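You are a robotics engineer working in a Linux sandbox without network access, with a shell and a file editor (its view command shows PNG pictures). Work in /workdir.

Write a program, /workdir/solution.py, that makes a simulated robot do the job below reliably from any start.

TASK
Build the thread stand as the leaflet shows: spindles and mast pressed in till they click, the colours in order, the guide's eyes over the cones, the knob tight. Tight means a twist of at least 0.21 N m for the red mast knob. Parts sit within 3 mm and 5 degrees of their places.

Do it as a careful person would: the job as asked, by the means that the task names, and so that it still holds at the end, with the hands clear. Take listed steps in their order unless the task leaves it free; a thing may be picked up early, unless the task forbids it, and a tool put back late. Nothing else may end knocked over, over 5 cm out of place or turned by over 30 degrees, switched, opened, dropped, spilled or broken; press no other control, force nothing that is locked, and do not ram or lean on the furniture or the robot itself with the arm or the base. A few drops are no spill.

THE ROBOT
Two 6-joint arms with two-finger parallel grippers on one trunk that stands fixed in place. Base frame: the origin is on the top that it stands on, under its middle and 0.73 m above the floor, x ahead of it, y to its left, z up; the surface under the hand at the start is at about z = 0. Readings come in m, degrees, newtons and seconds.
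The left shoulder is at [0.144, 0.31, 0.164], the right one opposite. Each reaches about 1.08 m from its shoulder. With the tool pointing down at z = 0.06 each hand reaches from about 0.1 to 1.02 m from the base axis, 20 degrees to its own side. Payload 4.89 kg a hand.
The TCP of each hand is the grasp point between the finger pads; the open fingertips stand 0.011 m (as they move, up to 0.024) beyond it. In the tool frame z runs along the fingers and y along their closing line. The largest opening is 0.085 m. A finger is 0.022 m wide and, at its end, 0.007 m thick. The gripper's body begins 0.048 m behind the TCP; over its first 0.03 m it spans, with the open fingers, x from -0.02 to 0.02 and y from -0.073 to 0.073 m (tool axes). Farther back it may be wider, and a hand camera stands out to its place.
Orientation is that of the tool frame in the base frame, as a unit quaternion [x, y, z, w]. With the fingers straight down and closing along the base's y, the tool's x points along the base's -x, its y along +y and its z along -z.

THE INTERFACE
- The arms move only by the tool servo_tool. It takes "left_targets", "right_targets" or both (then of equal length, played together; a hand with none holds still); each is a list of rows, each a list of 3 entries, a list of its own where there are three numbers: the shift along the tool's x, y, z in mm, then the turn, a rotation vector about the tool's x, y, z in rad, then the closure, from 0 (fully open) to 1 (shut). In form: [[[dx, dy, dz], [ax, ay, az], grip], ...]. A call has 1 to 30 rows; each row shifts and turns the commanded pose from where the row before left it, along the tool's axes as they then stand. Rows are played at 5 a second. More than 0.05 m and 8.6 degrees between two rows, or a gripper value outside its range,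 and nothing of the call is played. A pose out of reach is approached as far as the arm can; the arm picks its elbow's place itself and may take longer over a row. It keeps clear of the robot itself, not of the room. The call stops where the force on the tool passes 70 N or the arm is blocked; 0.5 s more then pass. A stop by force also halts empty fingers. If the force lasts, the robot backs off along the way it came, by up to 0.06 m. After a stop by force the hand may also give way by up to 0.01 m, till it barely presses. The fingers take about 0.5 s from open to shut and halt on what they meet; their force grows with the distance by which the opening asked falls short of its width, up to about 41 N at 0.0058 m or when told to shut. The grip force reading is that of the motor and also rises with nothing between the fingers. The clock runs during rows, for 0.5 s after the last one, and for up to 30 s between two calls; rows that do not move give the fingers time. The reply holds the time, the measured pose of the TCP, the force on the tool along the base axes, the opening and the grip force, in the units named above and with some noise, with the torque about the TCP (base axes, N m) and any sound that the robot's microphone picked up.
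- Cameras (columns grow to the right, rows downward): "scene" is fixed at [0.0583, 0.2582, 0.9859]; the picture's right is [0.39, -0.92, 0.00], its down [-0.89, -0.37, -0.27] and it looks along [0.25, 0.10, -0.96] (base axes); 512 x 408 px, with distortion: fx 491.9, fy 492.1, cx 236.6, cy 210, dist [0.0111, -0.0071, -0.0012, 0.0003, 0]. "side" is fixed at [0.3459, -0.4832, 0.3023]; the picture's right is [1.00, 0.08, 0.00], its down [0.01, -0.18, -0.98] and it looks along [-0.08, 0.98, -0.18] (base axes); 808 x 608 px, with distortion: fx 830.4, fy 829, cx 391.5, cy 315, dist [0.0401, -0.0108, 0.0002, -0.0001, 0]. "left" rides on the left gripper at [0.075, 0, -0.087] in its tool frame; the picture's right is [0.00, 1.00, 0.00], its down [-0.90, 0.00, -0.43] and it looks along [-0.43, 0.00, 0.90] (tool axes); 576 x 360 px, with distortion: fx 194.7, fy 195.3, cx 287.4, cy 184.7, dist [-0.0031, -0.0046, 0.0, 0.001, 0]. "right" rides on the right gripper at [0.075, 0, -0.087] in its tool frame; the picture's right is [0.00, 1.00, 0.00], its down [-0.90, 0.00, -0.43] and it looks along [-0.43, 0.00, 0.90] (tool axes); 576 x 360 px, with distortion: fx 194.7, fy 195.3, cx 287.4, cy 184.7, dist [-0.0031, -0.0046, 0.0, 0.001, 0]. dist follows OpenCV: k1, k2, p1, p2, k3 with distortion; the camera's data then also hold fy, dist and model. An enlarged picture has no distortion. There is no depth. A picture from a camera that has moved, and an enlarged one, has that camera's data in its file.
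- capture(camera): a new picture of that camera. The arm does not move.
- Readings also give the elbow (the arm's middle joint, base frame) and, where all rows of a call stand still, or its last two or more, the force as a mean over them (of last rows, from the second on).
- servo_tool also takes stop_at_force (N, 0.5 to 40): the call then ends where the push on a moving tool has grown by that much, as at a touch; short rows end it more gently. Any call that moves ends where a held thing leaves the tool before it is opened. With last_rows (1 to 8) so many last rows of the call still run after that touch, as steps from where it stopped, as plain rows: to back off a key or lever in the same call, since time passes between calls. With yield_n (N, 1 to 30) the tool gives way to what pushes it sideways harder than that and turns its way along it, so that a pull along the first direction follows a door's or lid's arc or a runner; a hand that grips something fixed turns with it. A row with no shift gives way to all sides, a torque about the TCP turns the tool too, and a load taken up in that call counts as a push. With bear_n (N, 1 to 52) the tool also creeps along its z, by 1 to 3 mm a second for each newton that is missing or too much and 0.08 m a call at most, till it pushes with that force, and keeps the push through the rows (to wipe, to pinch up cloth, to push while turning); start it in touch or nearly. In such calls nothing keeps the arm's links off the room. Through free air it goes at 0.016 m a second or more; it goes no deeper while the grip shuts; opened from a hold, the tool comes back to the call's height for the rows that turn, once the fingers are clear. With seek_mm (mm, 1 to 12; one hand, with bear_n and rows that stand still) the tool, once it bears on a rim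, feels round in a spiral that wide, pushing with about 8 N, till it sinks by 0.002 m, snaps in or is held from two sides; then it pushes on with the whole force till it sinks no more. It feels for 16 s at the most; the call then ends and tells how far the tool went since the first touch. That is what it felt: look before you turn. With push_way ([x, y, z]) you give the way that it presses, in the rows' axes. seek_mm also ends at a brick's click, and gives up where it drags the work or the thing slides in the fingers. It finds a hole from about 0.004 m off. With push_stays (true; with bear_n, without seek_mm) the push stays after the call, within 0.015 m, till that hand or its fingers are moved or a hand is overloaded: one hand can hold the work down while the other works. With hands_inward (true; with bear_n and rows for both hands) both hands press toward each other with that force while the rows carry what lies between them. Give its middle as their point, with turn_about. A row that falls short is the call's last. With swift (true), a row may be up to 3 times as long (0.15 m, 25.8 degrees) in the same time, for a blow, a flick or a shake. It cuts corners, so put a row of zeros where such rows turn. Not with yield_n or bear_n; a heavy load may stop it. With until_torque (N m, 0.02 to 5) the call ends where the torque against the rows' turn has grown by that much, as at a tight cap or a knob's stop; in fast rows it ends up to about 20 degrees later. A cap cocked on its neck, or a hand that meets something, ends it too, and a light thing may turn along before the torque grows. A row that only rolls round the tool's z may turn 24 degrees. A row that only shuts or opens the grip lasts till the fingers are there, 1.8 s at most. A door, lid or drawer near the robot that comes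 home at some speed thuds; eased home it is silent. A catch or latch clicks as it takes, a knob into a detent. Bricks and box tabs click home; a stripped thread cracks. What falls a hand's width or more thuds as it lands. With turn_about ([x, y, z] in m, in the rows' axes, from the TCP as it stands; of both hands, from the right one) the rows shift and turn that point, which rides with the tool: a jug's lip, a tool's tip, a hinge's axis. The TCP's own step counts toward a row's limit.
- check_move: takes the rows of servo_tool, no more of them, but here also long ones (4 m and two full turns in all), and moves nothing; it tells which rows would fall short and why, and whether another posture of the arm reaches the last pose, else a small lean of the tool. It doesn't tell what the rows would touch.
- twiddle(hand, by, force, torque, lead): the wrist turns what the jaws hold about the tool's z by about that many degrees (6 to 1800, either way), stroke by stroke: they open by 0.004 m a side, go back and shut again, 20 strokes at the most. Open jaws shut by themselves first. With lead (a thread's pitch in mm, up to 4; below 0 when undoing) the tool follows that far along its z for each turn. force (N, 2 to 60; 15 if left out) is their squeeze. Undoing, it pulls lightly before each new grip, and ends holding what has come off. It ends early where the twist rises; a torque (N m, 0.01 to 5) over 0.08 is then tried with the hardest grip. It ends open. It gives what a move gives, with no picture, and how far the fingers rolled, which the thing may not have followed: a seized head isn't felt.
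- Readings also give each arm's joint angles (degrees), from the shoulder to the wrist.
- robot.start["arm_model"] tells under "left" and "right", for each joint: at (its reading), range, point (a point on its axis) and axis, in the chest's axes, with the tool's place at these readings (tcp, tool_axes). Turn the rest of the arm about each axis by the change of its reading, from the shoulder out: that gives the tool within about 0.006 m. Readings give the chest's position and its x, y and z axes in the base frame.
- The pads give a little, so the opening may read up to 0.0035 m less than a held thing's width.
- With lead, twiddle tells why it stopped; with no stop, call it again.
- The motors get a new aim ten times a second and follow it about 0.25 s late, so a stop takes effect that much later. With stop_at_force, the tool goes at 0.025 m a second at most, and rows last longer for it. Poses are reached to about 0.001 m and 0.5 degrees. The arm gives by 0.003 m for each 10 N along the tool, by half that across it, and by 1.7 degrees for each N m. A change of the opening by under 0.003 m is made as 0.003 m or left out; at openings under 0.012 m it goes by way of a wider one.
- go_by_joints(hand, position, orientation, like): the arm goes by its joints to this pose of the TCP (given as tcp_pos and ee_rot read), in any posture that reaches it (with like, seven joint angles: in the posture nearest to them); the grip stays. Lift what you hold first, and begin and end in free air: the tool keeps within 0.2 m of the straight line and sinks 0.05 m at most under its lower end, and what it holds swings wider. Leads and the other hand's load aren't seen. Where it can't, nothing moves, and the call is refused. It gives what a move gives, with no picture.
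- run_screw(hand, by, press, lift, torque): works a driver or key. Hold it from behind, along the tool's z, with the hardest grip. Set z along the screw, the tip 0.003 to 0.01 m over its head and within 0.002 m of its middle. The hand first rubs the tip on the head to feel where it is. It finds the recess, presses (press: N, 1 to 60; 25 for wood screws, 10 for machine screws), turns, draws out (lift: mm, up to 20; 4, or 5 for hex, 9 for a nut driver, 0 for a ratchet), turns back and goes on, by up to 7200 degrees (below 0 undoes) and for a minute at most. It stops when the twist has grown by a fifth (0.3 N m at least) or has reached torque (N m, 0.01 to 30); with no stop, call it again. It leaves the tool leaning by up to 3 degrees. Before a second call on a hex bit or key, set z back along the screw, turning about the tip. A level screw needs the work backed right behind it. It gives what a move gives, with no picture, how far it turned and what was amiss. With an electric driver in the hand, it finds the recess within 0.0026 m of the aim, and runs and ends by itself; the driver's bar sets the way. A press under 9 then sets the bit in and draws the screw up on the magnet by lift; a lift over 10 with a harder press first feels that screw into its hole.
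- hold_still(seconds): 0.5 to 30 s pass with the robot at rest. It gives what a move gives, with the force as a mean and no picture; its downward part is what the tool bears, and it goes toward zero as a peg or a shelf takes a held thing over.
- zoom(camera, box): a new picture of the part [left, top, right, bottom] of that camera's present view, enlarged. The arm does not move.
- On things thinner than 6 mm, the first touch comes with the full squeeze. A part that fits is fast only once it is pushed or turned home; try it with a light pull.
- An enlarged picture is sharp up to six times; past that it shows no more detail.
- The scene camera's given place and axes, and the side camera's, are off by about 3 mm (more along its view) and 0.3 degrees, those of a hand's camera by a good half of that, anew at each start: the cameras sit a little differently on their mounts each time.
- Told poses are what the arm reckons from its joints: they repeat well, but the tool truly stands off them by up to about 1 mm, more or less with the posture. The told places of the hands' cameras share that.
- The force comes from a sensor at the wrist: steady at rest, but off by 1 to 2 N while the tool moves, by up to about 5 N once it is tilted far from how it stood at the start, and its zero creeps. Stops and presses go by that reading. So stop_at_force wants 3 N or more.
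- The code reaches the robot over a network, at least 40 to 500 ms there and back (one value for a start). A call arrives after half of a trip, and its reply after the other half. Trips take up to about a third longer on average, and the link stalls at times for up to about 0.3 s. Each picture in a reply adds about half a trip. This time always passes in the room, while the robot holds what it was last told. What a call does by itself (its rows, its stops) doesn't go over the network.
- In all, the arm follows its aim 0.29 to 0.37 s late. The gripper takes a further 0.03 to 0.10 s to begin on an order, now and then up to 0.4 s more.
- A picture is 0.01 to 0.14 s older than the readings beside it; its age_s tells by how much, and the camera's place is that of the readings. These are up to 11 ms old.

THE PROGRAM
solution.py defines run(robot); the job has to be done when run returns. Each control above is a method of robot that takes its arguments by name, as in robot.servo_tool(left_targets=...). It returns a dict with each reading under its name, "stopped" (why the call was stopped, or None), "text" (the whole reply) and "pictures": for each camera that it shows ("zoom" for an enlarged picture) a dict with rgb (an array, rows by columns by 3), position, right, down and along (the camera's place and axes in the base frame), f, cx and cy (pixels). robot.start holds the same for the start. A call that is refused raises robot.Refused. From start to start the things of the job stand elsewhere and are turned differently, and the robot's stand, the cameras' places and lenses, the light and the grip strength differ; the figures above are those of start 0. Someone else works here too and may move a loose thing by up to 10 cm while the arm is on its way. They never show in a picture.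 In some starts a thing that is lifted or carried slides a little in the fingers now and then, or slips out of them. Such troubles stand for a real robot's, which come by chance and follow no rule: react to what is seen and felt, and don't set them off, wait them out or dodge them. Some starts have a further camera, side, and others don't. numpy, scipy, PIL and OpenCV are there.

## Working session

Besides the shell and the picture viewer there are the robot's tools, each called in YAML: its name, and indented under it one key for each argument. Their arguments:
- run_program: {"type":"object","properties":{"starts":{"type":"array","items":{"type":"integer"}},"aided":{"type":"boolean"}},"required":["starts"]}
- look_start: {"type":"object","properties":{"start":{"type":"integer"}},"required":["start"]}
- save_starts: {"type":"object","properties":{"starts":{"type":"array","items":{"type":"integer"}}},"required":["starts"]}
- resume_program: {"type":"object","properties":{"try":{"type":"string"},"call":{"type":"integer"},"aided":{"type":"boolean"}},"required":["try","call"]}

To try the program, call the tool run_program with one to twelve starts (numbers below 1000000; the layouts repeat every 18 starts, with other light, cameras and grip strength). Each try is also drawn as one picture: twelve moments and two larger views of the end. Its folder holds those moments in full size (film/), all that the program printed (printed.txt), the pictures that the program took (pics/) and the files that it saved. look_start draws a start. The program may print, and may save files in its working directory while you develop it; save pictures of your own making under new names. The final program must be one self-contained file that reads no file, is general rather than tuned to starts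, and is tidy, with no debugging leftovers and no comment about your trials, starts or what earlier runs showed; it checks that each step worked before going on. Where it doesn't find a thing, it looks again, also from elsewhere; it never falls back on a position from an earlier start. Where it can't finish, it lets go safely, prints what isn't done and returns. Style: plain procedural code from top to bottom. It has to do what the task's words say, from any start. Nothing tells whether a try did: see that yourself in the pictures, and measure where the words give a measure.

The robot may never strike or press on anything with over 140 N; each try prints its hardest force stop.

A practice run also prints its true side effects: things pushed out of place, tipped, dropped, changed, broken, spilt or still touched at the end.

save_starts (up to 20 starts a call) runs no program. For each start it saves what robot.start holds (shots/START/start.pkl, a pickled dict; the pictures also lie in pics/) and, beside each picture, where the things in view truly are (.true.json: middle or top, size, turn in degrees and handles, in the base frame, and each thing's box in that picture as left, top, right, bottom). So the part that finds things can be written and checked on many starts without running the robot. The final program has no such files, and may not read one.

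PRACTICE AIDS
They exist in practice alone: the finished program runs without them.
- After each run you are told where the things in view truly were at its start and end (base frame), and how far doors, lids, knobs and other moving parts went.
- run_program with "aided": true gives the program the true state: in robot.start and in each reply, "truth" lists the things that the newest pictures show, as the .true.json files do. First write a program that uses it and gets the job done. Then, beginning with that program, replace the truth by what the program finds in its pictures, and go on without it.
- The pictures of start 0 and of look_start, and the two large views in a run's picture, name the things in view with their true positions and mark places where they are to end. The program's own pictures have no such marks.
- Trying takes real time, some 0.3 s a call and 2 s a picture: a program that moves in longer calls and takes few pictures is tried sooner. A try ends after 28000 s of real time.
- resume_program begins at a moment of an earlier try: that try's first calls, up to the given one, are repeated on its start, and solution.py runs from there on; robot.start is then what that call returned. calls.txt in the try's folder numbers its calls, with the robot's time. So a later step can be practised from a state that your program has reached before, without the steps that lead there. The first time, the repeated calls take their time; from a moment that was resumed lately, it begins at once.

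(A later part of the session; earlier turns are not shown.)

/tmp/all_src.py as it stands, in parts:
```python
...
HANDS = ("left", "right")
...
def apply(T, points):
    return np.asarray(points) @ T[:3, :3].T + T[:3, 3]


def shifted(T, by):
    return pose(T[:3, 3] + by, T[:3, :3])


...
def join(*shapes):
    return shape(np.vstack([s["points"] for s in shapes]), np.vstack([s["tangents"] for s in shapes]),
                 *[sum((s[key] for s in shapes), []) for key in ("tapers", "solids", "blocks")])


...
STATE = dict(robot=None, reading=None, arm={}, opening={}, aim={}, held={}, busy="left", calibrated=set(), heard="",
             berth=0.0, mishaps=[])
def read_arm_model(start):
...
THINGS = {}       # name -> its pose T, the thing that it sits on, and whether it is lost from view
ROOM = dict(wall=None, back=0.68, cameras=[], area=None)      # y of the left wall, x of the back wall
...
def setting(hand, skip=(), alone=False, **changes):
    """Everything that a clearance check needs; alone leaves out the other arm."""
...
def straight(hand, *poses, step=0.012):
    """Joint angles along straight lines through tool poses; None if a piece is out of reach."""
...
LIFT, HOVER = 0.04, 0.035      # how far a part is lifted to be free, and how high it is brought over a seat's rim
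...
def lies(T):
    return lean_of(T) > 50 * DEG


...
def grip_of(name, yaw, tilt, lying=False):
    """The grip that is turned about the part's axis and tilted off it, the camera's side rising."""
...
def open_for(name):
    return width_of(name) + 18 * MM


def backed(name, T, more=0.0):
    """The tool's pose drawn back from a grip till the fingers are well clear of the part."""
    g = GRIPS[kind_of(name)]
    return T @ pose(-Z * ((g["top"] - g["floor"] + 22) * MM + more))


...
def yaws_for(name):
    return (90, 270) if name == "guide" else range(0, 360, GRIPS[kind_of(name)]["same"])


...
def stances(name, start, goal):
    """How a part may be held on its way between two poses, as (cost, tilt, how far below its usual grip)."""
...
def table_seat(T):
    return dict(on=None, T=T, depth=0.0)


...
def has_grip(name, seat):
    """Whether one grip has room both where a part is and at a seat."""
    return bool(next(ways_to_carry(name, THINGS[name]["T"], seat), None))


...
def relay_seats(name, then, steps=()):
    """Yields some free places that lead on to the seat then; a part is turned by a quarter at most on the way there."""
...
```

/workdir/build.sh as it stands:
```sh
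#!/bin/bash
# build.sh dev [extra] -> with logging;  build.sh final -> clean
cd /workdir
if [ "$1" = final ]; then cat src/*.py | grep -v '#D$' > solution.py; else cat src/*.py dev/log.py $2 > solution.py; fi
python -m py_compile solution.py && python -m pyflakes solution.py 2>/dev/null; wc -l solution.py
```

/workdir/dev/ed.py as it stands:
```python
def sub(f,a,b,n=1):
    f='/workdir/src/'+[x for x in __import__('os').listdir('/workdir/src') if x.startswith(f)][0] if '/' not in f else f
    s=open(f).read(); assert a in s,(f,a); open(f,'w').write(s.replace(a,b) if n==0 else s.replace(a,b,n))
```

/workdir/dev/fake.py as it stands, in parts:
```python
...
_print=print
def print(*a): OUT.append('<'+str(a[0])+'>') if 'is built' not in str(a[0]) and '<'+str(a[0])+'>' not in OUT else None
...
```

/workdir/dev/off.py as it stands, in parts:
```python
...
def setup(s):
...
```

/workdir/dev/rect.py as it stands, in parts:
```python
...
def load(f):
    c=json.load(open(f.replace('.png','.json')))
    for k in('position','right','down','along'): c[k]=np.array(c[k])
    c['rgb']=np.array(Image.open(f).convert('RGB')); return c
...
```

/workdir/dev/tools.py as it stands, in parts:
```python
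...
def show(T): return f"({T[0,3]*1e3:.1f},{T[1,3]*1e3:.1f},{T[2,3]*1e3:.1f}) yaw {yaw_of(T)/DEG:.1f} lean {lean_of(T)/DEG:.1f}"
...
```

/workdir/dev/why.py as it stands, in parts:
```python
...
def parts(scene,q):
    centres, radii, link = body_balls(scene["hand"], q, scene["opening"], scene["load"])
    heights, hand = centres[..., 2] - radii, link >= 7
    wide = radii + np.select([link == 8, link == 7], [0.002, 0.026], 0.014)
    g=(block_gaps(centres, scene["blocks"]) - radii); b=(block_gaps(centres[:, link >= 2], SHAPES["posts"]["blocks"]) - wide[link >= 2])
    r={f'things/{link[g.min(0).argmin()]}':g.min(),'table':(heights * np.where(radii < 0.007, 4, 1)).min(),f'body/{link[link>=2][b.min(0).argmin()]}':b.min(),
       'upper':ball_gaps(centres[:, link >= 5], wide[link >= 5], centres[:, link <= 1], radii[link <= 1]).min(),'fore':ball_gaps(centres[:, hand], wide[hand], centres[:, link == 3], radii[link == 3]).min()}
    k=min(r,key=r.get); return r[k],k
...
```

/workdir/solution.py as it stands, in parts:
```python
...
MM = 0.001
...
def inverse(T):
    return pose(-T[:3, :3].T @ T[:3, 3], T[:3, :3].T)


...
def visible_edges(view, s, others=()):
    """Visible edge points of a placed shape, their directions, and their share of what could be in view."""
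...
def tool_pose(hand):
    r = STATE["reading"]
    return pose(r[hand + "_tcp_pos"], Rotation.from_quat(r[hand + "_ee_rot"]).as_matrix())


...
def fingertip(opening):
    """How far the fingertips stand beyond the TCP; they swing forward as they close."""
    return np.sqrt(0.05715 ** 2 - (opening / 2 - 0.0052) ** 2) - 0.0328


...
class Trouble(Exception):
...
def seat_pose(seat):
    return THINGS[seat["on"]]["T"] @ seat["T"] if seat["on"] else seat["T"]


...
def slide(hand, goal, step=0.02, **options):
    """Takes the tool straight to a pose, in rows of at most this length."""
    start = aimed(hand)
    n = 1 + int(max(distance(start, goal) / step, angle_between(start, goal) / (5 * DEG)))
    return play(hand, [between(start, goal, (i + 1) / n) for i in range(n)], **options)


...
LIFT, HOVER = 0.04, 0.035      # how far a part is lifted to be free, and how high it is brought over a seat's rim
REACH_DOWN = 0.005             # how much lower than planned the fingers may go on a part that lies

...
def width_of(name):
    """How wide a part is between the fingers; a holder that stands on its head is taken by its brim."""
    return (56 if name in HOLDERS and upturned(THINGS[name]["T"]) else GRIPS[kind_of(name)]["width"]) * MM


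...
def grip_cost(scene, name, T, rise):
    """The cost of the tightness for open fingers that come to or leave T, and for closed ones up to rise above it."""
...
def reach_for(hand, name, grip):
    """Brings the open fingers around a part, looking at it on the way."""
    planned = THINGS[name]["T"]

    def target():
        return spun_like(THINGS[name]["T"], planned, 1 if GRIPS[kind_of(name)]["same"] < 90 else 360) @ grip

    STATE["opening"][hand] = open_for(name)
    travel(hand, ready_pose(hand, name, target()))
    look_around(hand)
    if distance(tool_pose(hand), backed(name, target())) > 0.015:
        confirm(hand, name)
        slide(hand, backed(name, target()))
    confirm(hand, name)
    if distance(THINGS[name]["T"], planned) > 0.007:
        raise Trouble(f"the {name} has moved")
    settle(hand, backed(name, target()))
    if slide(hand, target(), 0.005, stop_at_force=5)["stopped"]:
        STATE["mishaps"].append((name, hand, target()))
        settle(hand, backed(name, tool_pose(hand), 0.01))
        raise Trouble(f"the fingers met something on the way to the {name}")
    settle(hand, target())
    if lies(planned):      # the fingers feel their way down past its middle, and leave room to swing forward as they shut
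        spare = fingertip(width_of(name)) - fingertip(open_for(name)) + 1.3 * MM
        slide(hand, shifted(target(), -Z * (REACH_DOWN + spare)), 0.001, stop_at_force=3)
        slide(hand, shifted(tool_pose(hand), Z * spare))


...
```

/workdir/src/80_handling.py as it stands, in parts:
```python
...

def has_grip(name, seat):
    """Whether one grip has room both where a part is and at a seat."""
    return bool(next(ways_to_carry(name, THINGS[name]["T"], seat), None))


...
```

```bash
cd /workdir && cat > dev/g1.py <<'E'
exec(open('/workdir/dev/why.py').read())
import glob,pickle
st=setup(0); ROOM['cameras'].clear(); STATE.update(robot=None, reading=st, opening={h:.085 for h in HANDS}); read_arm_model(st)
for f in sorted(sum([glob.glob(f'/workdir/runs/{r}*/gave.pkl') for r in sys.argv[1:]],[])):
    with open(f,'rb') as fh:
        while True:
            try: g=pickle.load(fh)
            except EOFError: break
            THINGS.clear(); THINGS.update(g['things']); ROOM.update(g['room']); name=g['name']; T=THINGS[name]['T']
            if not lies(T): continue
            THINGS[name]['lost']=False
            _print(f[14:25],name,np.round(apply(T,Z*.045)*1e3),show(T),'has_grip',has_grip(name,table_seat(T)),'relay',len(list(islice(relay_seats(name,None),3))))
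            for h in HANDS:
                sc=setting(h,[name],alone=True,opening=open_for(name),load=None); o={}
                for _,tilt,low in stances(name,T,T):
                    for yaw in yaws_for(name):
                        A=T@shifted(grip_of(name,yaw,tilt,True),-Z*low)
                        if abs(A[2,1])>.14 or A[2,2]>0: continue
                        p=straight(h,backed(name,A),A,shifted(A,Z*LIFT),step=.025)
                        o[tilt]=max(o.get(tilt,(-9,'ik')),parts(sc,p) if p is not None else (-9,'ik'))
                _print('   ',h[0],' | '.join(f'{t}:{b[0]*1e3:.0f} {b[1]}'.replace('-9000','') for t,b in o.items()))
E
python dev/g1.py 033 034 035 2>&1 | cut -c1-200
```

```text
033_start72 spindle 1 [210. 439.   5.] (179.5,406.1,5.2) yaw 136.8 lean 90.1 has_grip False relay 0
    l 90: ik | -90: ik | 65: ik | -65:-12 upper | 115: ik | -115: ik | 45: ik | 135: ik
    r 90:-8 body/2 | -90:-8 body/2 | 65: ik | -65: ik | 115:-22 body/7 | -115:-25 body/7 | 45: ik | 135:-54 body/7
033_start75 spindle 3 [314. 532.  39.] (269.5,528.8,39.0) yaw 94.2 lean 89.9 has_grip False relay 0
    l 90:-6 things/7 | -90:1 things/7 | 65:-20 things/7 | -65:-18 things/6 | 115: ik | -115: ik | 45:-22 things/7 | 135: ik
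    r 90: ik | -90: ik | 65: ik | -65: ik | 115: ik | -115: ik | 45: ik | 135: ik
033_start83 spindle 2 [430. 281.   8.] (429.4,236.1,5.0) yaw 179.2 lean 86.6 has_grip False relay 0
    l 90:3 things/7 | -90:3 things/7 | 65:-1 things/7 | -65:4 things/7 | 115:-10 fore | -115:6 things/7 | 45:-40 things/5 | 135:-42 fore
    r 90:3 things/7 | -90:3 things/7 | 65:-1 things/7 | -65:-1 things/7 | 115:6 things/7 | -115:6 things/7 | 45: ik | 135:-6 things/3
034_start75 spindle 2 [ 96. 295.   5.] (108.6,337.8,4.9) yaw -16.8 lean 90.0 has_grip False relay 0
    l 90: ik | -90: ik | 65:-28 things/7 | -65:-9 body/3 | 115: ik | -115: ik | 45:-29 things/7 | 135: ik
    r 90:0 body/7 | -90: ik | 65:-13 body/7 | -65: ik | 115:-48 body/7 | -115: ik | 45:-42 body/5 | 135: ik
034_start75 spindle 1 [ 70. 302.   5.] (82.1,345.6,5.1) yaw -15.8 lean 90.0 has_grip False relay 0
    l 90: ik | -90: ik | 65:-22 things/7 | -65:-11 body/3 | 115: ik | -115: ik | 45:-22 things/7 | 135: ik
    r 90:-12 body/7 | -90: ik | 65:-11 things/7 | -65: ik | 115:-71 body/7 | -115: ik | 45:-52 body/5 | 135: ik
034_start77 spindle 1 [184. 338.  21.] (162.4,299.0,21.0) yaw 150.9 lean 90.1 has_grip False relay 0
    l 90: ik | -90: ik | 65: ik | -65: ik | 115: ik | -115: ik | 45: ik | 135:-39 fore
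    r 90:-15 body/7 | -90:-15 body/7 | 65: ik | -65:-24 body/7 | 115:0 things/7 | -115:0 things/7 | 45: ik | 135:-9 things/3
034_start83 spindle 3 [305. 279.  21.] (335.5,246.2,21.4) yaw -137.3 lean 90.0 has_grip False relay 0
    l 90:-4 things/7 | -90:-4 things/7 | 65: ik | -65: ik | 115:-1 things/7 | -115:-1 things/7 | 45: ik | 135:-4 things/7
    r 90:-4 things/7 | -90:-4 things/7 | 65:-3 things/7 | -65:-3 things/7 | 115:-1 things/7 | -115:-1 things/7 | 45:-21 body/2 | 135:-4 things/7
034_start83 spindle 2 [305. 279.  21.] (335.6,246.4,21.1) yaw -137.2 lean 90.1 has_grip False relay 0
    l 90:-4 things/7 | -90:-4 things/7 | 65: ik | -65: ik | 115:-1 things/7 | -115:-1 things/7 | 45: ik | 135:-4 things/7
    r 90:-4 things/7 | -90:-4 things/7 | 65:-3 things/7 | -65:-3 things/7 | 115:-1 things/7 | -115:-1 things/7 | 45:-21 body/2 | 135:-4 things/7
034_start83 spindle 1 [305. 279.  21.] (335.5,246.4,21.0) yaw -137.3 lean 90.0 has_grip False relay 0
    l 90:-4 things/7 | -90:-4 things/7 | 65: ik | -65: ik | 115:-1 things/7 | -115:-1 things/7 | 45: ik | 135:-4 things/7
    r 90:-4 things/7 | -90:-4 things/7 | 65:-3 things/7 | -65:-3 things/7 | 115:-1 things/7 | -115:-1 things/7 | 45:-21 body/2 | 135:-4 things/7
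035_start75 spindle 3 [109. 324.   5.] (153.7,330.7,5.3) yaw -81.0 lean 90.1 has_grip False relay 0
    l 90: ik | -90: ik | 65: ik | -65: ik | 115: ik | -115: ik | 45: ik | 135:-36 upper
    r 90:-41 body/7 | -90:-41 body/7 | 65:-59 body/7 | -65:-59 body/7 | 115:-10 body/7 | -115:-10 body/7 | 45:-49 body/7 | 135:-3 body/7
035_start75 spindle 1 [218. 635.   5.] (228.9,591.5,4.9) yaw -165.4 lean 90.0 has_grip False relay 0
    l 90:-41 things/7 | -90:-8 body/3 | 65:-100 things/6 | -65:-100 things/6 | 115: ik | -115: ik | 45: ik | 135: ik
    r 90: ik | -90: ik | 65: ik | -65: ik | 115: ik | -115: ik | 45: ik | 135:-7 things/7
035_start77 spindle 2 [344. 402.  13.] (381.5,379.4,21.9) yaw -120.8 lean 101.2 has_grip False relay 0
    l 90: ik | -90: ik | 65: ik | -65: ik | 115:-11 things/7 | -115:-11 things/7 | 45: ik | 135:-13 things/3
    r 90:-15 things/7 | -90:-15 things/7 | 65: ik | -65: ik | 115:-11 things/7 | -115:-11 things/7 | 45: ik | 135:-11 things/7
```

```bash
cd /workdir && python - <<'E'
exec(open('dev/ed.py').read())
sub('80', '''        spare = fingertip(width_of(name)) - fingertip(open_for(name)) + 1.3 * MM
        slide(hand, shifted(target(), -Z * (REACH_DOWN + spare)), 0.001, stop_at_force=3)
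        slide(hand, shifted(tool_pose(hand), Z * spare))
''', '''        swing = fingertip(width_of(name)) - fingertip(open_for(name))
        slide(hand, shifted(target(), -Z * (REACH_DOWN + swing)), 0.001, stop_at_force=3)
        slide(hand, shifted(tool_pose(hand), Z * swing))
''')
sub('70','REACH_DOWN = 0.005  ','REACH_DOWN = 0.0065 ')
E
./build.sh final; grep -n "log(\|#D\|snap(\|truth\|pickle\|open(" solution.py; python - <<'E'
import ast,re
src=open('/workdir/solution.py').read(); t=ast.parse(src)
names=[n.name for n in t.body if isinstance(n,ast.FunctionDef)]
for n in t.body:
    if isinstance(n,ast.Assign):
        names+=[x.id for tg in n.targets for x in ast.walk(tg) if isinstance(x,ast.Name)]
    if isinstance(n,(ast.Import,ast.ImportFrom)): names+=[a.asname or a.name for a in n.names]
used=[x.id for x in ast.walk(t) if isinstance(x,ast.Name) and isinstance(x.ctx,ast.Load)]
print('unused',[n for n in names if n not in used]); print('dups',{n for n in names if names.count(n)>1})
import builtins,symtable
def walk(s):
    for sym in s.get_symbols():
        if sym.is_global() and sym.is_referenced() and sym.get_name() not in names and not hasattr(builtins,sym.get_name()): print('undefined',s.get_name(),sym.get_name())
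        if s.get_type()=='function' and sym.is_local() and not sym.is_referenced() and sym.get_name()!='_' and not any(sym.get_name() in c.get_identifiers() for c in s.get_children()): print('unused local',s.get_name(),sym.get_name())
    for c in s.get_children(): walk(c)
walk(symtable.symtable(src,'s','exec'))
print(max(map(len,src.split('\n'))))
E
cat src/85_fastening.py src/90_job.py | grep -v '#D$'; head -30 solution.py
```

```text
2209 solution.py
1124:        image = cv2.GaussianBlur(100 * np.log(view["image"].clip(0) + 15), (0, 0), blur)
unused ['unproject']
dups set()
undefined top a
undefined top x
unused local genexpr .0
unused local outline z
unused local outline step
unused local below z
unused local genexpr .0
unused local fit others
unused local fit placed
unused local calibrate trust
unused local genexpr .0
unused local gripper_balls high
unused local surface_balls y
unused local surface_balls z
unused local genexpr .0
unused local body_balls T
unused local genexpr .0
unused local genexpr .0
unused local genexpr .0
unused local standing skip
unused local genexpr .0
unused local genexpr .0
unused local plan_path height
unused local plan_path bulge
unused local genexpr .0
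unused local genexpr .0
unused local genexpr .0
unused local rows_along closure
undefined play Trouble
unused local follow stops
undefined follow Trouble
undefined travel Trouble
undefined settle Trouble
unused local mask_arms pixels
unused local look_at point
unused local look_at away
undefined look_at Trouble
unused local genexpr .0
unused local strange_edges pixels
unused local genexpr .0
unused local genexpr blur
unused local contrast A
unused local genexpr .0
unused local genexpr .0
unused local genexpr .0
unused local genexpr .0
unused local genexpr .0
unused local best_fit spread
unused local best_fit options
unused local best_fit lobes
unused local genexpr .0
undefined confirm Trouble
unused local genexpr .0
undefined find_lost Trouble
unused local survey start
undefined survey Trouble
unused local genexpr .0
unused local genexpr .0
unused local genexpr .0
unused local stances lows
unused local genexpr .0
unused local genexpr .0
unused local genexpr .0
undefined reach_for Trouble
undefined give_up_grip Trouble
unused local measure_grip sights
unused local measure_grip pinch
undefined insert Trouble
undefined let_go Trouble
unused local genexpr .0
unused local genexpr .0
undefined set_aside Trouble
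unused local genexpr .0
undefined bring Trouble
unused local genexpr .0
undefined press_home Trouble
undefined tighten Trouble
unused local genexpr .0
undefined persist Trouble
unused local genexpr .0
unused local genexpr .0
131


# ---------------------------------------------------------------- pressing home and tightening

KNOB_TIGHT = make_seat("base", (0, MAST_Y, 234))


def clicked():
    return any(word in STATE["heard"] for word in ("snap", "click"))


def over_top(name, heading, tilt):
    """The tool's pose in which the shut fingers' lowest edge touches the middle of a part's top."""
    top = apply(THINGS[name]["T"], Z * GRIPS[kind_of(name)]["top"] * MM)
    return facing(top, heading * DEG, tilt * DEG) @ pose((0.01 * np.sign(tilt), 0, -fingertip(0)))


def press_home(name):
    """Presses on a part's top with shut fingers, ever harder, till it clicks."""
    options = []
    for hand in HANDS:
        scene = setting(hand, [name], alone=True, opening=0.0)
        for heading, tilt in product(range(0, 360, 20), (0, 15, 30, -15)):
            T = over_top(name, heading, tilt)
            cost = room_cost(room_along(scene, shifted(T, Z * 0.025), shifted(T, -Z * 0.004)))
            if cost < np.inf:
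                cost += abs(tilt) / 15 + 1.5 * (hand != STATE["busy"]) + roll_cost(hand, T, joints(hand))
                options.append((cost, hand, heading, tilt))
    if not options:
        raise Trouble(f"there is no way to press on the {name}")
    _, hand, heading, tilt = min(options)
    make_way(hand, [over_top(name, heading, tilt)])
    if hand not in STATE["calibrated"]:
        calibrate_closely(hand)
    travel(hand, shifted(over_top(name, heading, tilt), Z * 0.025))
    confirm(hand, "base")
    set_fingers(hand, 0)
    T = over_top(name, heading, tilt)
    settle(hand, shifted(T, Z * 0.006))
    touched = slide(hand, shifted(T, -Z * 0.004), 0.002, stop_at_force=4)["stopped"]
    for force in (15, 25, 35, 45, 52):
        if touched and not clicked() and tool_pose(hand)[2, 3] > T[2, 3] - 0.004:
            push_down(hand, force, np.zeros((6, 3)))
    settle(hand, shifted(T, Z * 0.03))
    if not touched:
        lose(name)
    if not clicked():
        raise Trouble(f"the {name} did not click")


def twist_on(hand):
    """Grips the knob, rolls it slowly on and opens; tells whether it resisted with the torque of a tight knob."""
    set_fingers(hand, 0)
    reply = play(hand, [aimed(hand) @ spin(1.5 * (i + 1)) for i in range(30)], until_torque=0.3)
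    set_fingers(hand, open_for("knob"))
    return "torque grew" in (reply["stopped"] or "")


def tighten(seat):
    """Screws the knob down on the guide; seat is where it sits when it is tight."""
    hand = hand_with("knob")
    if hand:
        note("knob", tool_pose(hand) @ STATE["held"].pop(hand)["grip"], "base")
    else:
        hand, grip, _ = next(ways_to_carry("knob", THINGS["knob"]["T"], seat), (None, None, None))
        if hand is None:
            raise Trouble("there is no way to the knob")
        make_way(hand, [THINGS["knob"]["T"] @ grip])
        reach_for(hand, "knob", grip)
    STATE["opening"][hand] = open_for("knob")
    call("twiddle", hand=hand, by=360, force=15, torque=0.28, lead=1.0)
    high = pose([*THINGS["knob"]["T"][:2, 3], seat_pose(seat)[2, 3] + 6 * MM])      # the fingertips stay off the guide
    settle(hand, spun_like(high @ grip_of("knob", 0, 0), tool_pose(hand), 1))
    for _ in range(6):
        reply = call("twiddle", hand=hand, by=1800, force=15, torque=0.28, lead=1.0)
        tight = "torque asked" in reply["text"] and twist_on(hand)
        if tight or reply[hand + "_width"] < 0.03:
            break
    set_fingers(hand, open_for("knob"))
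    settle(hand, backed("knob", tool_pose(hand), 0.01))
    note("knob", seat_pose(seat), "base")
    confirm(hand, "base")
    if locate(hand, "knob", seat_pose(seat), SEATED) is None:
        lose("knob")
        raise Trouble("the knob is not down on the guide")
    if not tight:
        raise Trouble("the knob is not tight")


# ---------------------------------------------------------------- the job

def list_steps():
    """The leaflet's steps as (parts that may be used, seat); the sockets far from the left arm are filled first."""
    def socket(i):
        return apply(THINGS["base"]["T"], np.array([SOCKET_X[i], SOCKET_Y, 0]) * MM)

    order = sorted(range(3), key=lambda i: -np.linalg.norm(socket(i) - STATE["arm"]["left"]["foot"]))
    return ([(SPINDLES, make_seat("base", (SOCKET_X[i], SOCKET_Y, 16), 34)) for i in order]
            + [(HOLDERS, make_seat("base", (SOCKET_X[i], SOCKET_Y, 34), 106)) for i in order]
            + [((CONES[i],), make_seat("base", (SOCKET_X[i], SOCKET_Y, 38), 106)) for i in order]
            + [(("mast",), make_seat("base", (0, MAST_Y, 16), 42)),
               (("guide",), make_seat("base", (0, MAST_Y, 216), 244)),
               (("knob",), make_seat("base", (0, MAST_Y, 240), 244))])


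def next_part(names, seat):
    """Of like parts, the one that is in the seat or in a hand already, else the free one that is easiest to bring."""
    free = [name for name in names if THINGS[name]["on"] != "base"]
    begun = [name for name in names if hand_with(name) or name == sitter(seat)]
    if begun or len(free) < 2:
        return (begun + free + list(names))[0]
    free.sort(key=lambda name: -distance(THINGS[name]["T"], pose(STATE["arm"]["left"]["foot"])) - lies(THINGS[name]["T"]))
    return next((name for name in free if can_bring(name, seat)), free[0])


def save_from_blocking(steps):
    """Sets aside each later part that the growing stand would put out of the hands' reach."""
    for i, ((name, *others), seat) in enumerate(steps):
        if i and not others and not foreseen(steps[:i], lambda: can_take(name)) and can_take(name):
            set_aside(name, seat, steps[:i])


def do_step(steps):
    names, seat = steps[0]
    find_lost({name: [seat, KNOB_TIGHT] if name == "knob" else [seat] for name in names})
    name = next_part(names, seat)
    if THINGS[name]["on"] != "base":
        STATE["heard"] = ""
        spun = bring(name, seat)
        hand = hand_with(name)
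        if kind_of(name) in RODS and not clicked():
            slide(hand, shifted(tool_pose(hand), -Z * 0.007), 0.0015, stop_at_force=15)
        if name != "knob":
            let_go(hand, spun)
    if kind_of(name) in RODS and not clicked():
        press_home(name)
    if name == "knob":
        tighten(KNOB_TIGHT)


def persist(work, *arguments, attempts=9):
    """Does a piece of work, beginning it anew after a trouble; tells whether it got done."""
    for _ in range(attempts):
        try:
            work(*arguments)
            return True
        except (Trouble, STATE["robot"].Refused) as trouble:
            print(trouble)
    return False


def put_down(hand):
    """Lowers what a hand holds till it rests on whatever is below, and lets go."""
    name, height = STATE["held"][hand]["name"], lowest_point(setting(hand), joints(hand))
    slide(hand, shifted(tool_pose(hand), -Z * (height + 3 * MM)), 0.005, stop_at_force=4)
    note(name, tool_pose(hand) @ STATE["held"].pop(hand)["grip"])
    set_fingers(hand, open_for(name))
    settle(hand, backed(name, tool_pose(hand)))


def withdraw():
    """Sets down what a hand still holds and raises both hands clear."""
    for hand in list(STATE["held"]):
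        if not any(thing["lost"] for thing in THINGS.values()):
            persist(set_aside, STATE["held"][hand]["name"], attempts=1)
        if hand in STATE["held"]:
            put_down(hand)
    for hand in HANDS:
        path = way_out(setting(hand), joints(hand), 0.07)[1]
        if len(path) > 1:
            follow(hand, path, forward(hand, path[-1])[0][0])


def run(robot):
    STATE.update(robot=robot, reading=robot.start, opening={hand: 0.085 for hand in HANDS})
    read_arm_model(robot.start)
    read_cameras(robot.start)
    if not persist(survey, robot.start, attempts=1):
        return print("Not done: the parts were not all found, so nothing is built.")
    steps = list_steps()
    while steps:
        persist(save_from_blocking, steps, attempts=2)
        if not persist(do_step, steps):
            break
        steps.pop(0)
    persist(withdraw, attempts=2)
    print("Not done: " + ", ".join(kind_of(names[0]) for names, _ in steps) if steps else "The thread stand is built.")
"""Builds the thread stand: spindles, cone holders, cones, mast, guide and knob, in the leaflet's order.

Parts are found by fitting their edge models to pictures. Every grasp and path is planned against a model of
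both arms and of what was seen on the table. Lengths are in metres, angles in radians, poses are 4x4 matrices.
"""
from contextlib import suppress
from itertools import islice, product

import cv2
import numpy as np
from scipy.fft import fft2, ifft2
from scipy.spatial import ConvexHull
from scipy.spatial.transform import Rotation

MM = 0.001
DEG = np.pi / 180
X, Y, Z = np.eye(3)
HANDS = ("left", "right")


# ---------------------------------------------------------------- poses

def turn(axis, angle):
    return Rotation.from_rotvec(np.asarray(axis, float) * angle).as_matrix()


def pose(position=(0, 0, 0), rotation=np.eye(3)):
    T = np.eye(4)
    T[:3, :3] = rotation
    T[:3, 3] = position
```

```bash
cd /workdir && grep -n "unproject" -r src dev | cut -c1-120; grep -n "def unproject" -B3 -A16 src/*.py; grep -n "REACH_DOWN" src/*.py | cut -c1-150; awk 'length>125' solution.py | wc -l
```

```text
src/30_vision.py:31:def unproject(view, pixels, height):
src/30_vision.py-28-    return view["middle"] + view["f"] * p[..., :2] / np.maximum(p[..., 2:], 1e-3), p[..., 2]
src/30_vision.py-29-
src/30_vision.py-30-
src/30_vision.py:31:def unproject(view, pixels, height):
src/30_vision.py-32-    """Where the rays through pixels meet a level plane."""
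src/30_vision.py-33-    pixels = np.asarray(pixels, float)
src/30_vision.py-34-    rays = np.concatenate([(pixels - view["middle"]) / view["f"], np.ones(pixels.shape[:-1] + (1,))], -1)
src/30_vision.py-35-    rays = rays @ view["camera"][:3, :3].T
src/30_vision.py-36-    eye = view["camera"][:3, 3]
src/30_vision.py-37-    return eye + rays * ((height - eye[2]) / np.minimum(rays[..., 2:], -1e-3))
src/30_vision.py-38-
src/30_vision.py-39-
src/30_vision.py-40-def sample(image, pixels):
src/30_vision.py-41-    flat = pixels.reshape(len(pixels), -1, 2).astype(np.float32)
src/30_vision.py-42-    values = cv2.remap(image, flat, None, cv2.INTER_LINEAR, borderMode=cv2.BORDER_REPLICATE)
src/30_vision.py-43-    return values.reshape(pixels.shape[:-1] + image.shape[2:])
src/30_vision.py-44-
src/30_vision.py-45-
src/30_vision.py-46-def hidden(points, eye, solids):
src/30_vision.py-47-    """Which points cannot be seen from the eye because of these solids."""
src/70_grips.py:18:REACH_DOWN = 0.0065            # how much lower than planned the fingers may go on a part that lies
src/80_handling.py:29:        slide(hand, shifted(target(), -Z * (REACH_DOWN + swing)), 0.001, stop_at_force=3)
src/80_handling.py:119:        cost = grip_cost(scene, name, shifted(T, Z * REACH_DOWN * lies(seat["T"])), rise)
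2
```

```bash
cd /workdir && sed -i '31,39d' src/30_vision.py && sed -n 26,34p src/30_vision.py && cat fk.sh && ./fk.sh 200 2>&1 | tail -20 | cut -c1-160; ./build.sh final; awk 'length>125' solution.py; rm -rf keep/src_036; cp -r src keep/src_036; cp solution.py keep/sol_036.py
```

```text
    """Pixels and depths of points."""
    p = (points - view["camera"][:3, 3]) @ view["camera"][:3, :3]
    return view["middle"] + view["f"] * p[..., :2] / np.maximum(p[..., 2:], 1e-3), p[..., 2]


def sample(image, pixels):
    flat = pixels.reshape(len(pixels), -1, 2).astype(np.float32)
    values = cv2.remap(image, flat, None, cv2.INTER_LINEAR, borderMode=cv2.BORDER_REPLICATE)
    return values.reshape(pixels.shape[:-1] + image.shape[2:])
#!/bin/bash
export OMP_NUM_THREADS=1 OPENBLAS_NUM_THREADS=1; cd /workdir
(timeout 560 python dev/fake.py 0 1 2 3 4 5 6 7 8 > /tmp/f1.txt 2>&1 &  timeout 560 python dev/fake.py 9 10 11 12 13 14 15 16 17 > /tmp/f2.txt 2>&1; wait); cat /tmp/f1.txt /tmp/f2.txt | cut -c1-${1:-300}
0 L0 L0|sp L15|sp L15|sp L30|ho R0|ho R0|ho R0|te R0|cr R0|pi R0|ma R30|gu R0|kn R0 NOIK sim 710 cpu 24
1 |sp L15 L15|sp L15|sp L15|ho L30|ho L30|ho L30|te R0 R0|cr R0|pi R0|ma R15|gu R0|kn R15 R0 sim 700 cpu 24
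2 |sp R15 R15|sp R0|sp R15|ho R0|ho R0|ho R15|te R0|cr R0|pi R0|ma R15|gu R0|kn R30 R0 sim 671 cpu 23
3 |sp L15 L15|sp L0|sp L0|ho L0|ho L0|ho L15|pi L0|te L15|cr L0|ma L0 L30|gu L0|kn R0 R0 sim 703 cpu 30
4 |sp L15 L15|sp L0|sp L0|ho L0|ho L0|ho L15|te L15|cr L0|pi L0|ma L15|gu L15|kn R30 R30 R0 sim 686 cpu 26
5 |sp L15 L15|sp L0|sp L15|ho L0|ho L15|ho L30|pi L0|cr L0|te R0 R0|ma R15|gu R0|kn R30 R0 sim 710 cpu 26
6 |sp L15 L15|sp L0|sp R0 R0|ho R0|ho R0|ho R0|pi R0|cr R0|te R0|ma R30|gu R0|kn R30 R0 sim 704 cpu 25
7 |sp L15 L15|sp L0|sp L15|ho L30|ho L0|ho L30|te R0 R0|cr R0|pi R0|ma R30|gu R0|kn R15 R0 sim 707 cpu 28
8 |sp L15 L15|sp L0|sp L15|ho L0|ho L30|ho R15 R15|te R0|cr R0|pi R15|ma L0|gu L0|kn L30 R0 NOIK sim 724 cpu 23
9 |sp L15 L15|sp L15|sp L15|ho L30|ho L30|ho L30|te L15|cr L15|pi L0|ma R30 R30|gu R30|kn R15 R0 sim 712 cpu 25
10 R15 R15|sp R15|sp R15|sp R15|ho R0|ho R0|ho R0|te R0|cr R0|pi R0|ma R30|gu R0|kn R0 sim 684 cpu 23
11 |sp L15 L15|sp L0|sp L15|ho L0|ho L15|ho L30|te L0|cr L0|pi L0|ma L15|gu L15|kn L30 R0 R0 sim 689 cpu 24
12 |sp R15 R15|sp R15|sp R15|ho R0|ho R0|ho R0|te R0|cr R0|pi R0|ma R15|gu R0|kn L0 L0 sim 664 cpu 23
13 |sp L0 L0|sp L15|sp R30 R30|ho R0|ho R0|ho R0|te R0|cr R0|pi R0|ma R30|gu R0|kn R15 R0 sim 707 cpu 28
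14 |sp L15 L15|sp L15|sp L30|ho L30|ho L15|ho L30|te L0|cr L15|pi L30|ma L15|gu L0|kn L15 L0 sim 669 cpu 57
15 |sp L15 L15|sp R0 R0|sp R0|ho R0|ho R0|ho R0|pi R0|cr R0|te R0|ma R15|gu R0|kn R30 R0 sim 731 cpu 30
16 |sp R15 R15|sp R0|sp R0|ho R0|ho R0|ho R30|te R15|cr R0|pi R0|ma R15|gu R0|kn R15x R15x R30 R0 sim 697 cpu 25
17 |sp L15 L15|sp L0|sp L15|ho L0|ho L30|ho L30|te L0|cr L0|pi L0|ma L15|gu L15|kn R30 R30 R0 sim 700 cpu 27
2200 solution.py
                 for p, t, _ in [visible_edges(view, placed[i], sum((o["solids"] for o in placed if o is not placed[i]), []))]
        tiers = [(toll + sum(min(grip_cost(setting(hand, [name], alone=True), name, seat_pose(seat) @ grip_of(name, yaw, 0), 0), 3)
```

```bash
cd /workdir && grep -n "def calibrate(" -A36 src/30_vision.py src/60_looking.py | cut -d- -f2- | cut -c1-140
```

```text
src/30_vision.py:177:def calibrate(shapes, poses, views, trust, reaches):
178-    """Finds how the cameras truly sit, together with the poses of shapes on the table that their views show."""
179-    cameras = sorted({view["name"] for view in views})
180-    first = poses = list(poses) + [MOUNTS[name] for name in cameras]
181-    prior = stiffness([[30, 30, 0.5, 0.15, 0.15, 10]] * len(shapes) + [
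182-        trust * np.array([2, 2, 2, 0.2, 0.2, 0.2] if name in HANDS else [4, 4, 12, 0.4, 0.4, 0.4]) for name in cameras])
183-    for reach in reaches:
184-        placed = [moved(s, T) for s, T in zip(shapes, poses)]
185-        edges = [(i, view, apply(inverse(poses[i]), p), t @ poses[i][:3, :3]) for i in range(len(shapes)) for view in views
186-                 for p, t, _ in [visible_edges(view, placed[i], sum((o["solids"] for o in placed if o is not placed[i]), []))]
187-                 if len(p)]
188-        for _ in range(3):
189-            H, g = prior.copy(), -prior @ np.concatenate([twist_between(A, B) for A, B in zip(first, poses)])
190-            for i, view, points, tangents in edges:
191-                points, j = apply(poses[i], points), len(shapes) + cameras.index(view["name"])
192-                far = reach * MM * (1 if view["name"] in HANDS else 1.8)
193-                gradients, misfit = edge_terms(view, points, tangents @ poses[i][:3, :3].T, far)
194-                own = gradients @ view["camera"][:3, :3]
195-                J = np.hstack([gradients, np.cross(points - poses[i][:3, 3], gradients),
196-                               -own, -np.cross(apply(inverse(view["camera"]), points), own)])
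197-                columns = np.r_[6 * i:6 * i + 6, 6 * j:6 * j + 6]
198-                H[np.ix_(columns, columns)] += J.T @ J
199-                g[columns] += J.T @ misfit
200-            poses = [twisted(T, step) for T, step in zip(poses, np.linalg.solve(H, g).reshape(-1, 6))]
201-            MOUNTS.update(zip(cameras, poses[len(shapes):]))
202-            for view in views:
203-                view["camera"] = view["told"] @ MOUNTS[view["name"]]
204-    return poses[:len(shapes)]
205-
206-
207-def redness(s, T, views):
208-    """How much red outweighs green on a shape, from -1 to 1."""
209-    colours = [np.ones((1, 3))]
210-    for view in views:
211-        points = visible_edges(view, moved(s, T))[0]
212-        if len(points):
213-            pixels = project(view, points)[0]
```

```bash
cd /workdir && python - <<'E'
exec(open('dev/ed.py').read())
sub('30','''        edges = [(i, view, apply(inverse(poses[i]), p), t @ poses[i][:3, :3]) for i in range(len(shapes)) for view in views
                 for p, t, _ in [visible_edges(view, placed[i], sum((o["solids"] for o in placed if o is not placed[i]), []))]
                 if len(p)]
''','''        around = [sum((o["solids"] for o in placed if o is not s), []) for s in placed]
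        edges = [(i, view, apply(inverse(poses[i]), p), t @ poses[i][:3, :3]) for i in range(len(shapes)) for view in views
                 for p, t, _ in [visible_edges(view, placed[i], around[i])] if len(p)]
''')
sub('70','''        tiers = [(toll + sum(min(grip_cost(setting(hand, [name], alone=True), name, seat_pose(seat) @ grip_of(name, yaw, 0), 0), 3)
                             for yaw in range(0, 360, 45)), hand, 0, 0) for toll, hand, tilt, _ in tiers if tilt == 0]
''','''        around = [seat_pose(seat) @ grip_of(name, yaw, 0) for yaw in range(0, 360, 45)]
        tiers = [(toll + sum(min(grip_cost(setting(hand, [name], alone=True), name, T, 0), 3) for T in around), hand, 0, 0)
                 for toll, hand, tilt, _ in tiers if tilt == 0]
''')
E
./build.sh final && OMP_NUM_THREADS=1 python dev/fake.py 3 | cut -c1-160; ./build.sh final; rm -rf keep/src_036; cp -r src keep/src_036; cp solution.py keep/sol_036.py
```

```text
2201 solution.py
3 |sp L15 L15|sp L0|sp L0|ho L0|ho L0|ho L15|pi L0|te L15|cr L0|ma L0 L30|gu L0|kn R0 R0 sim 703 cpu 29
2201 solution.py
```

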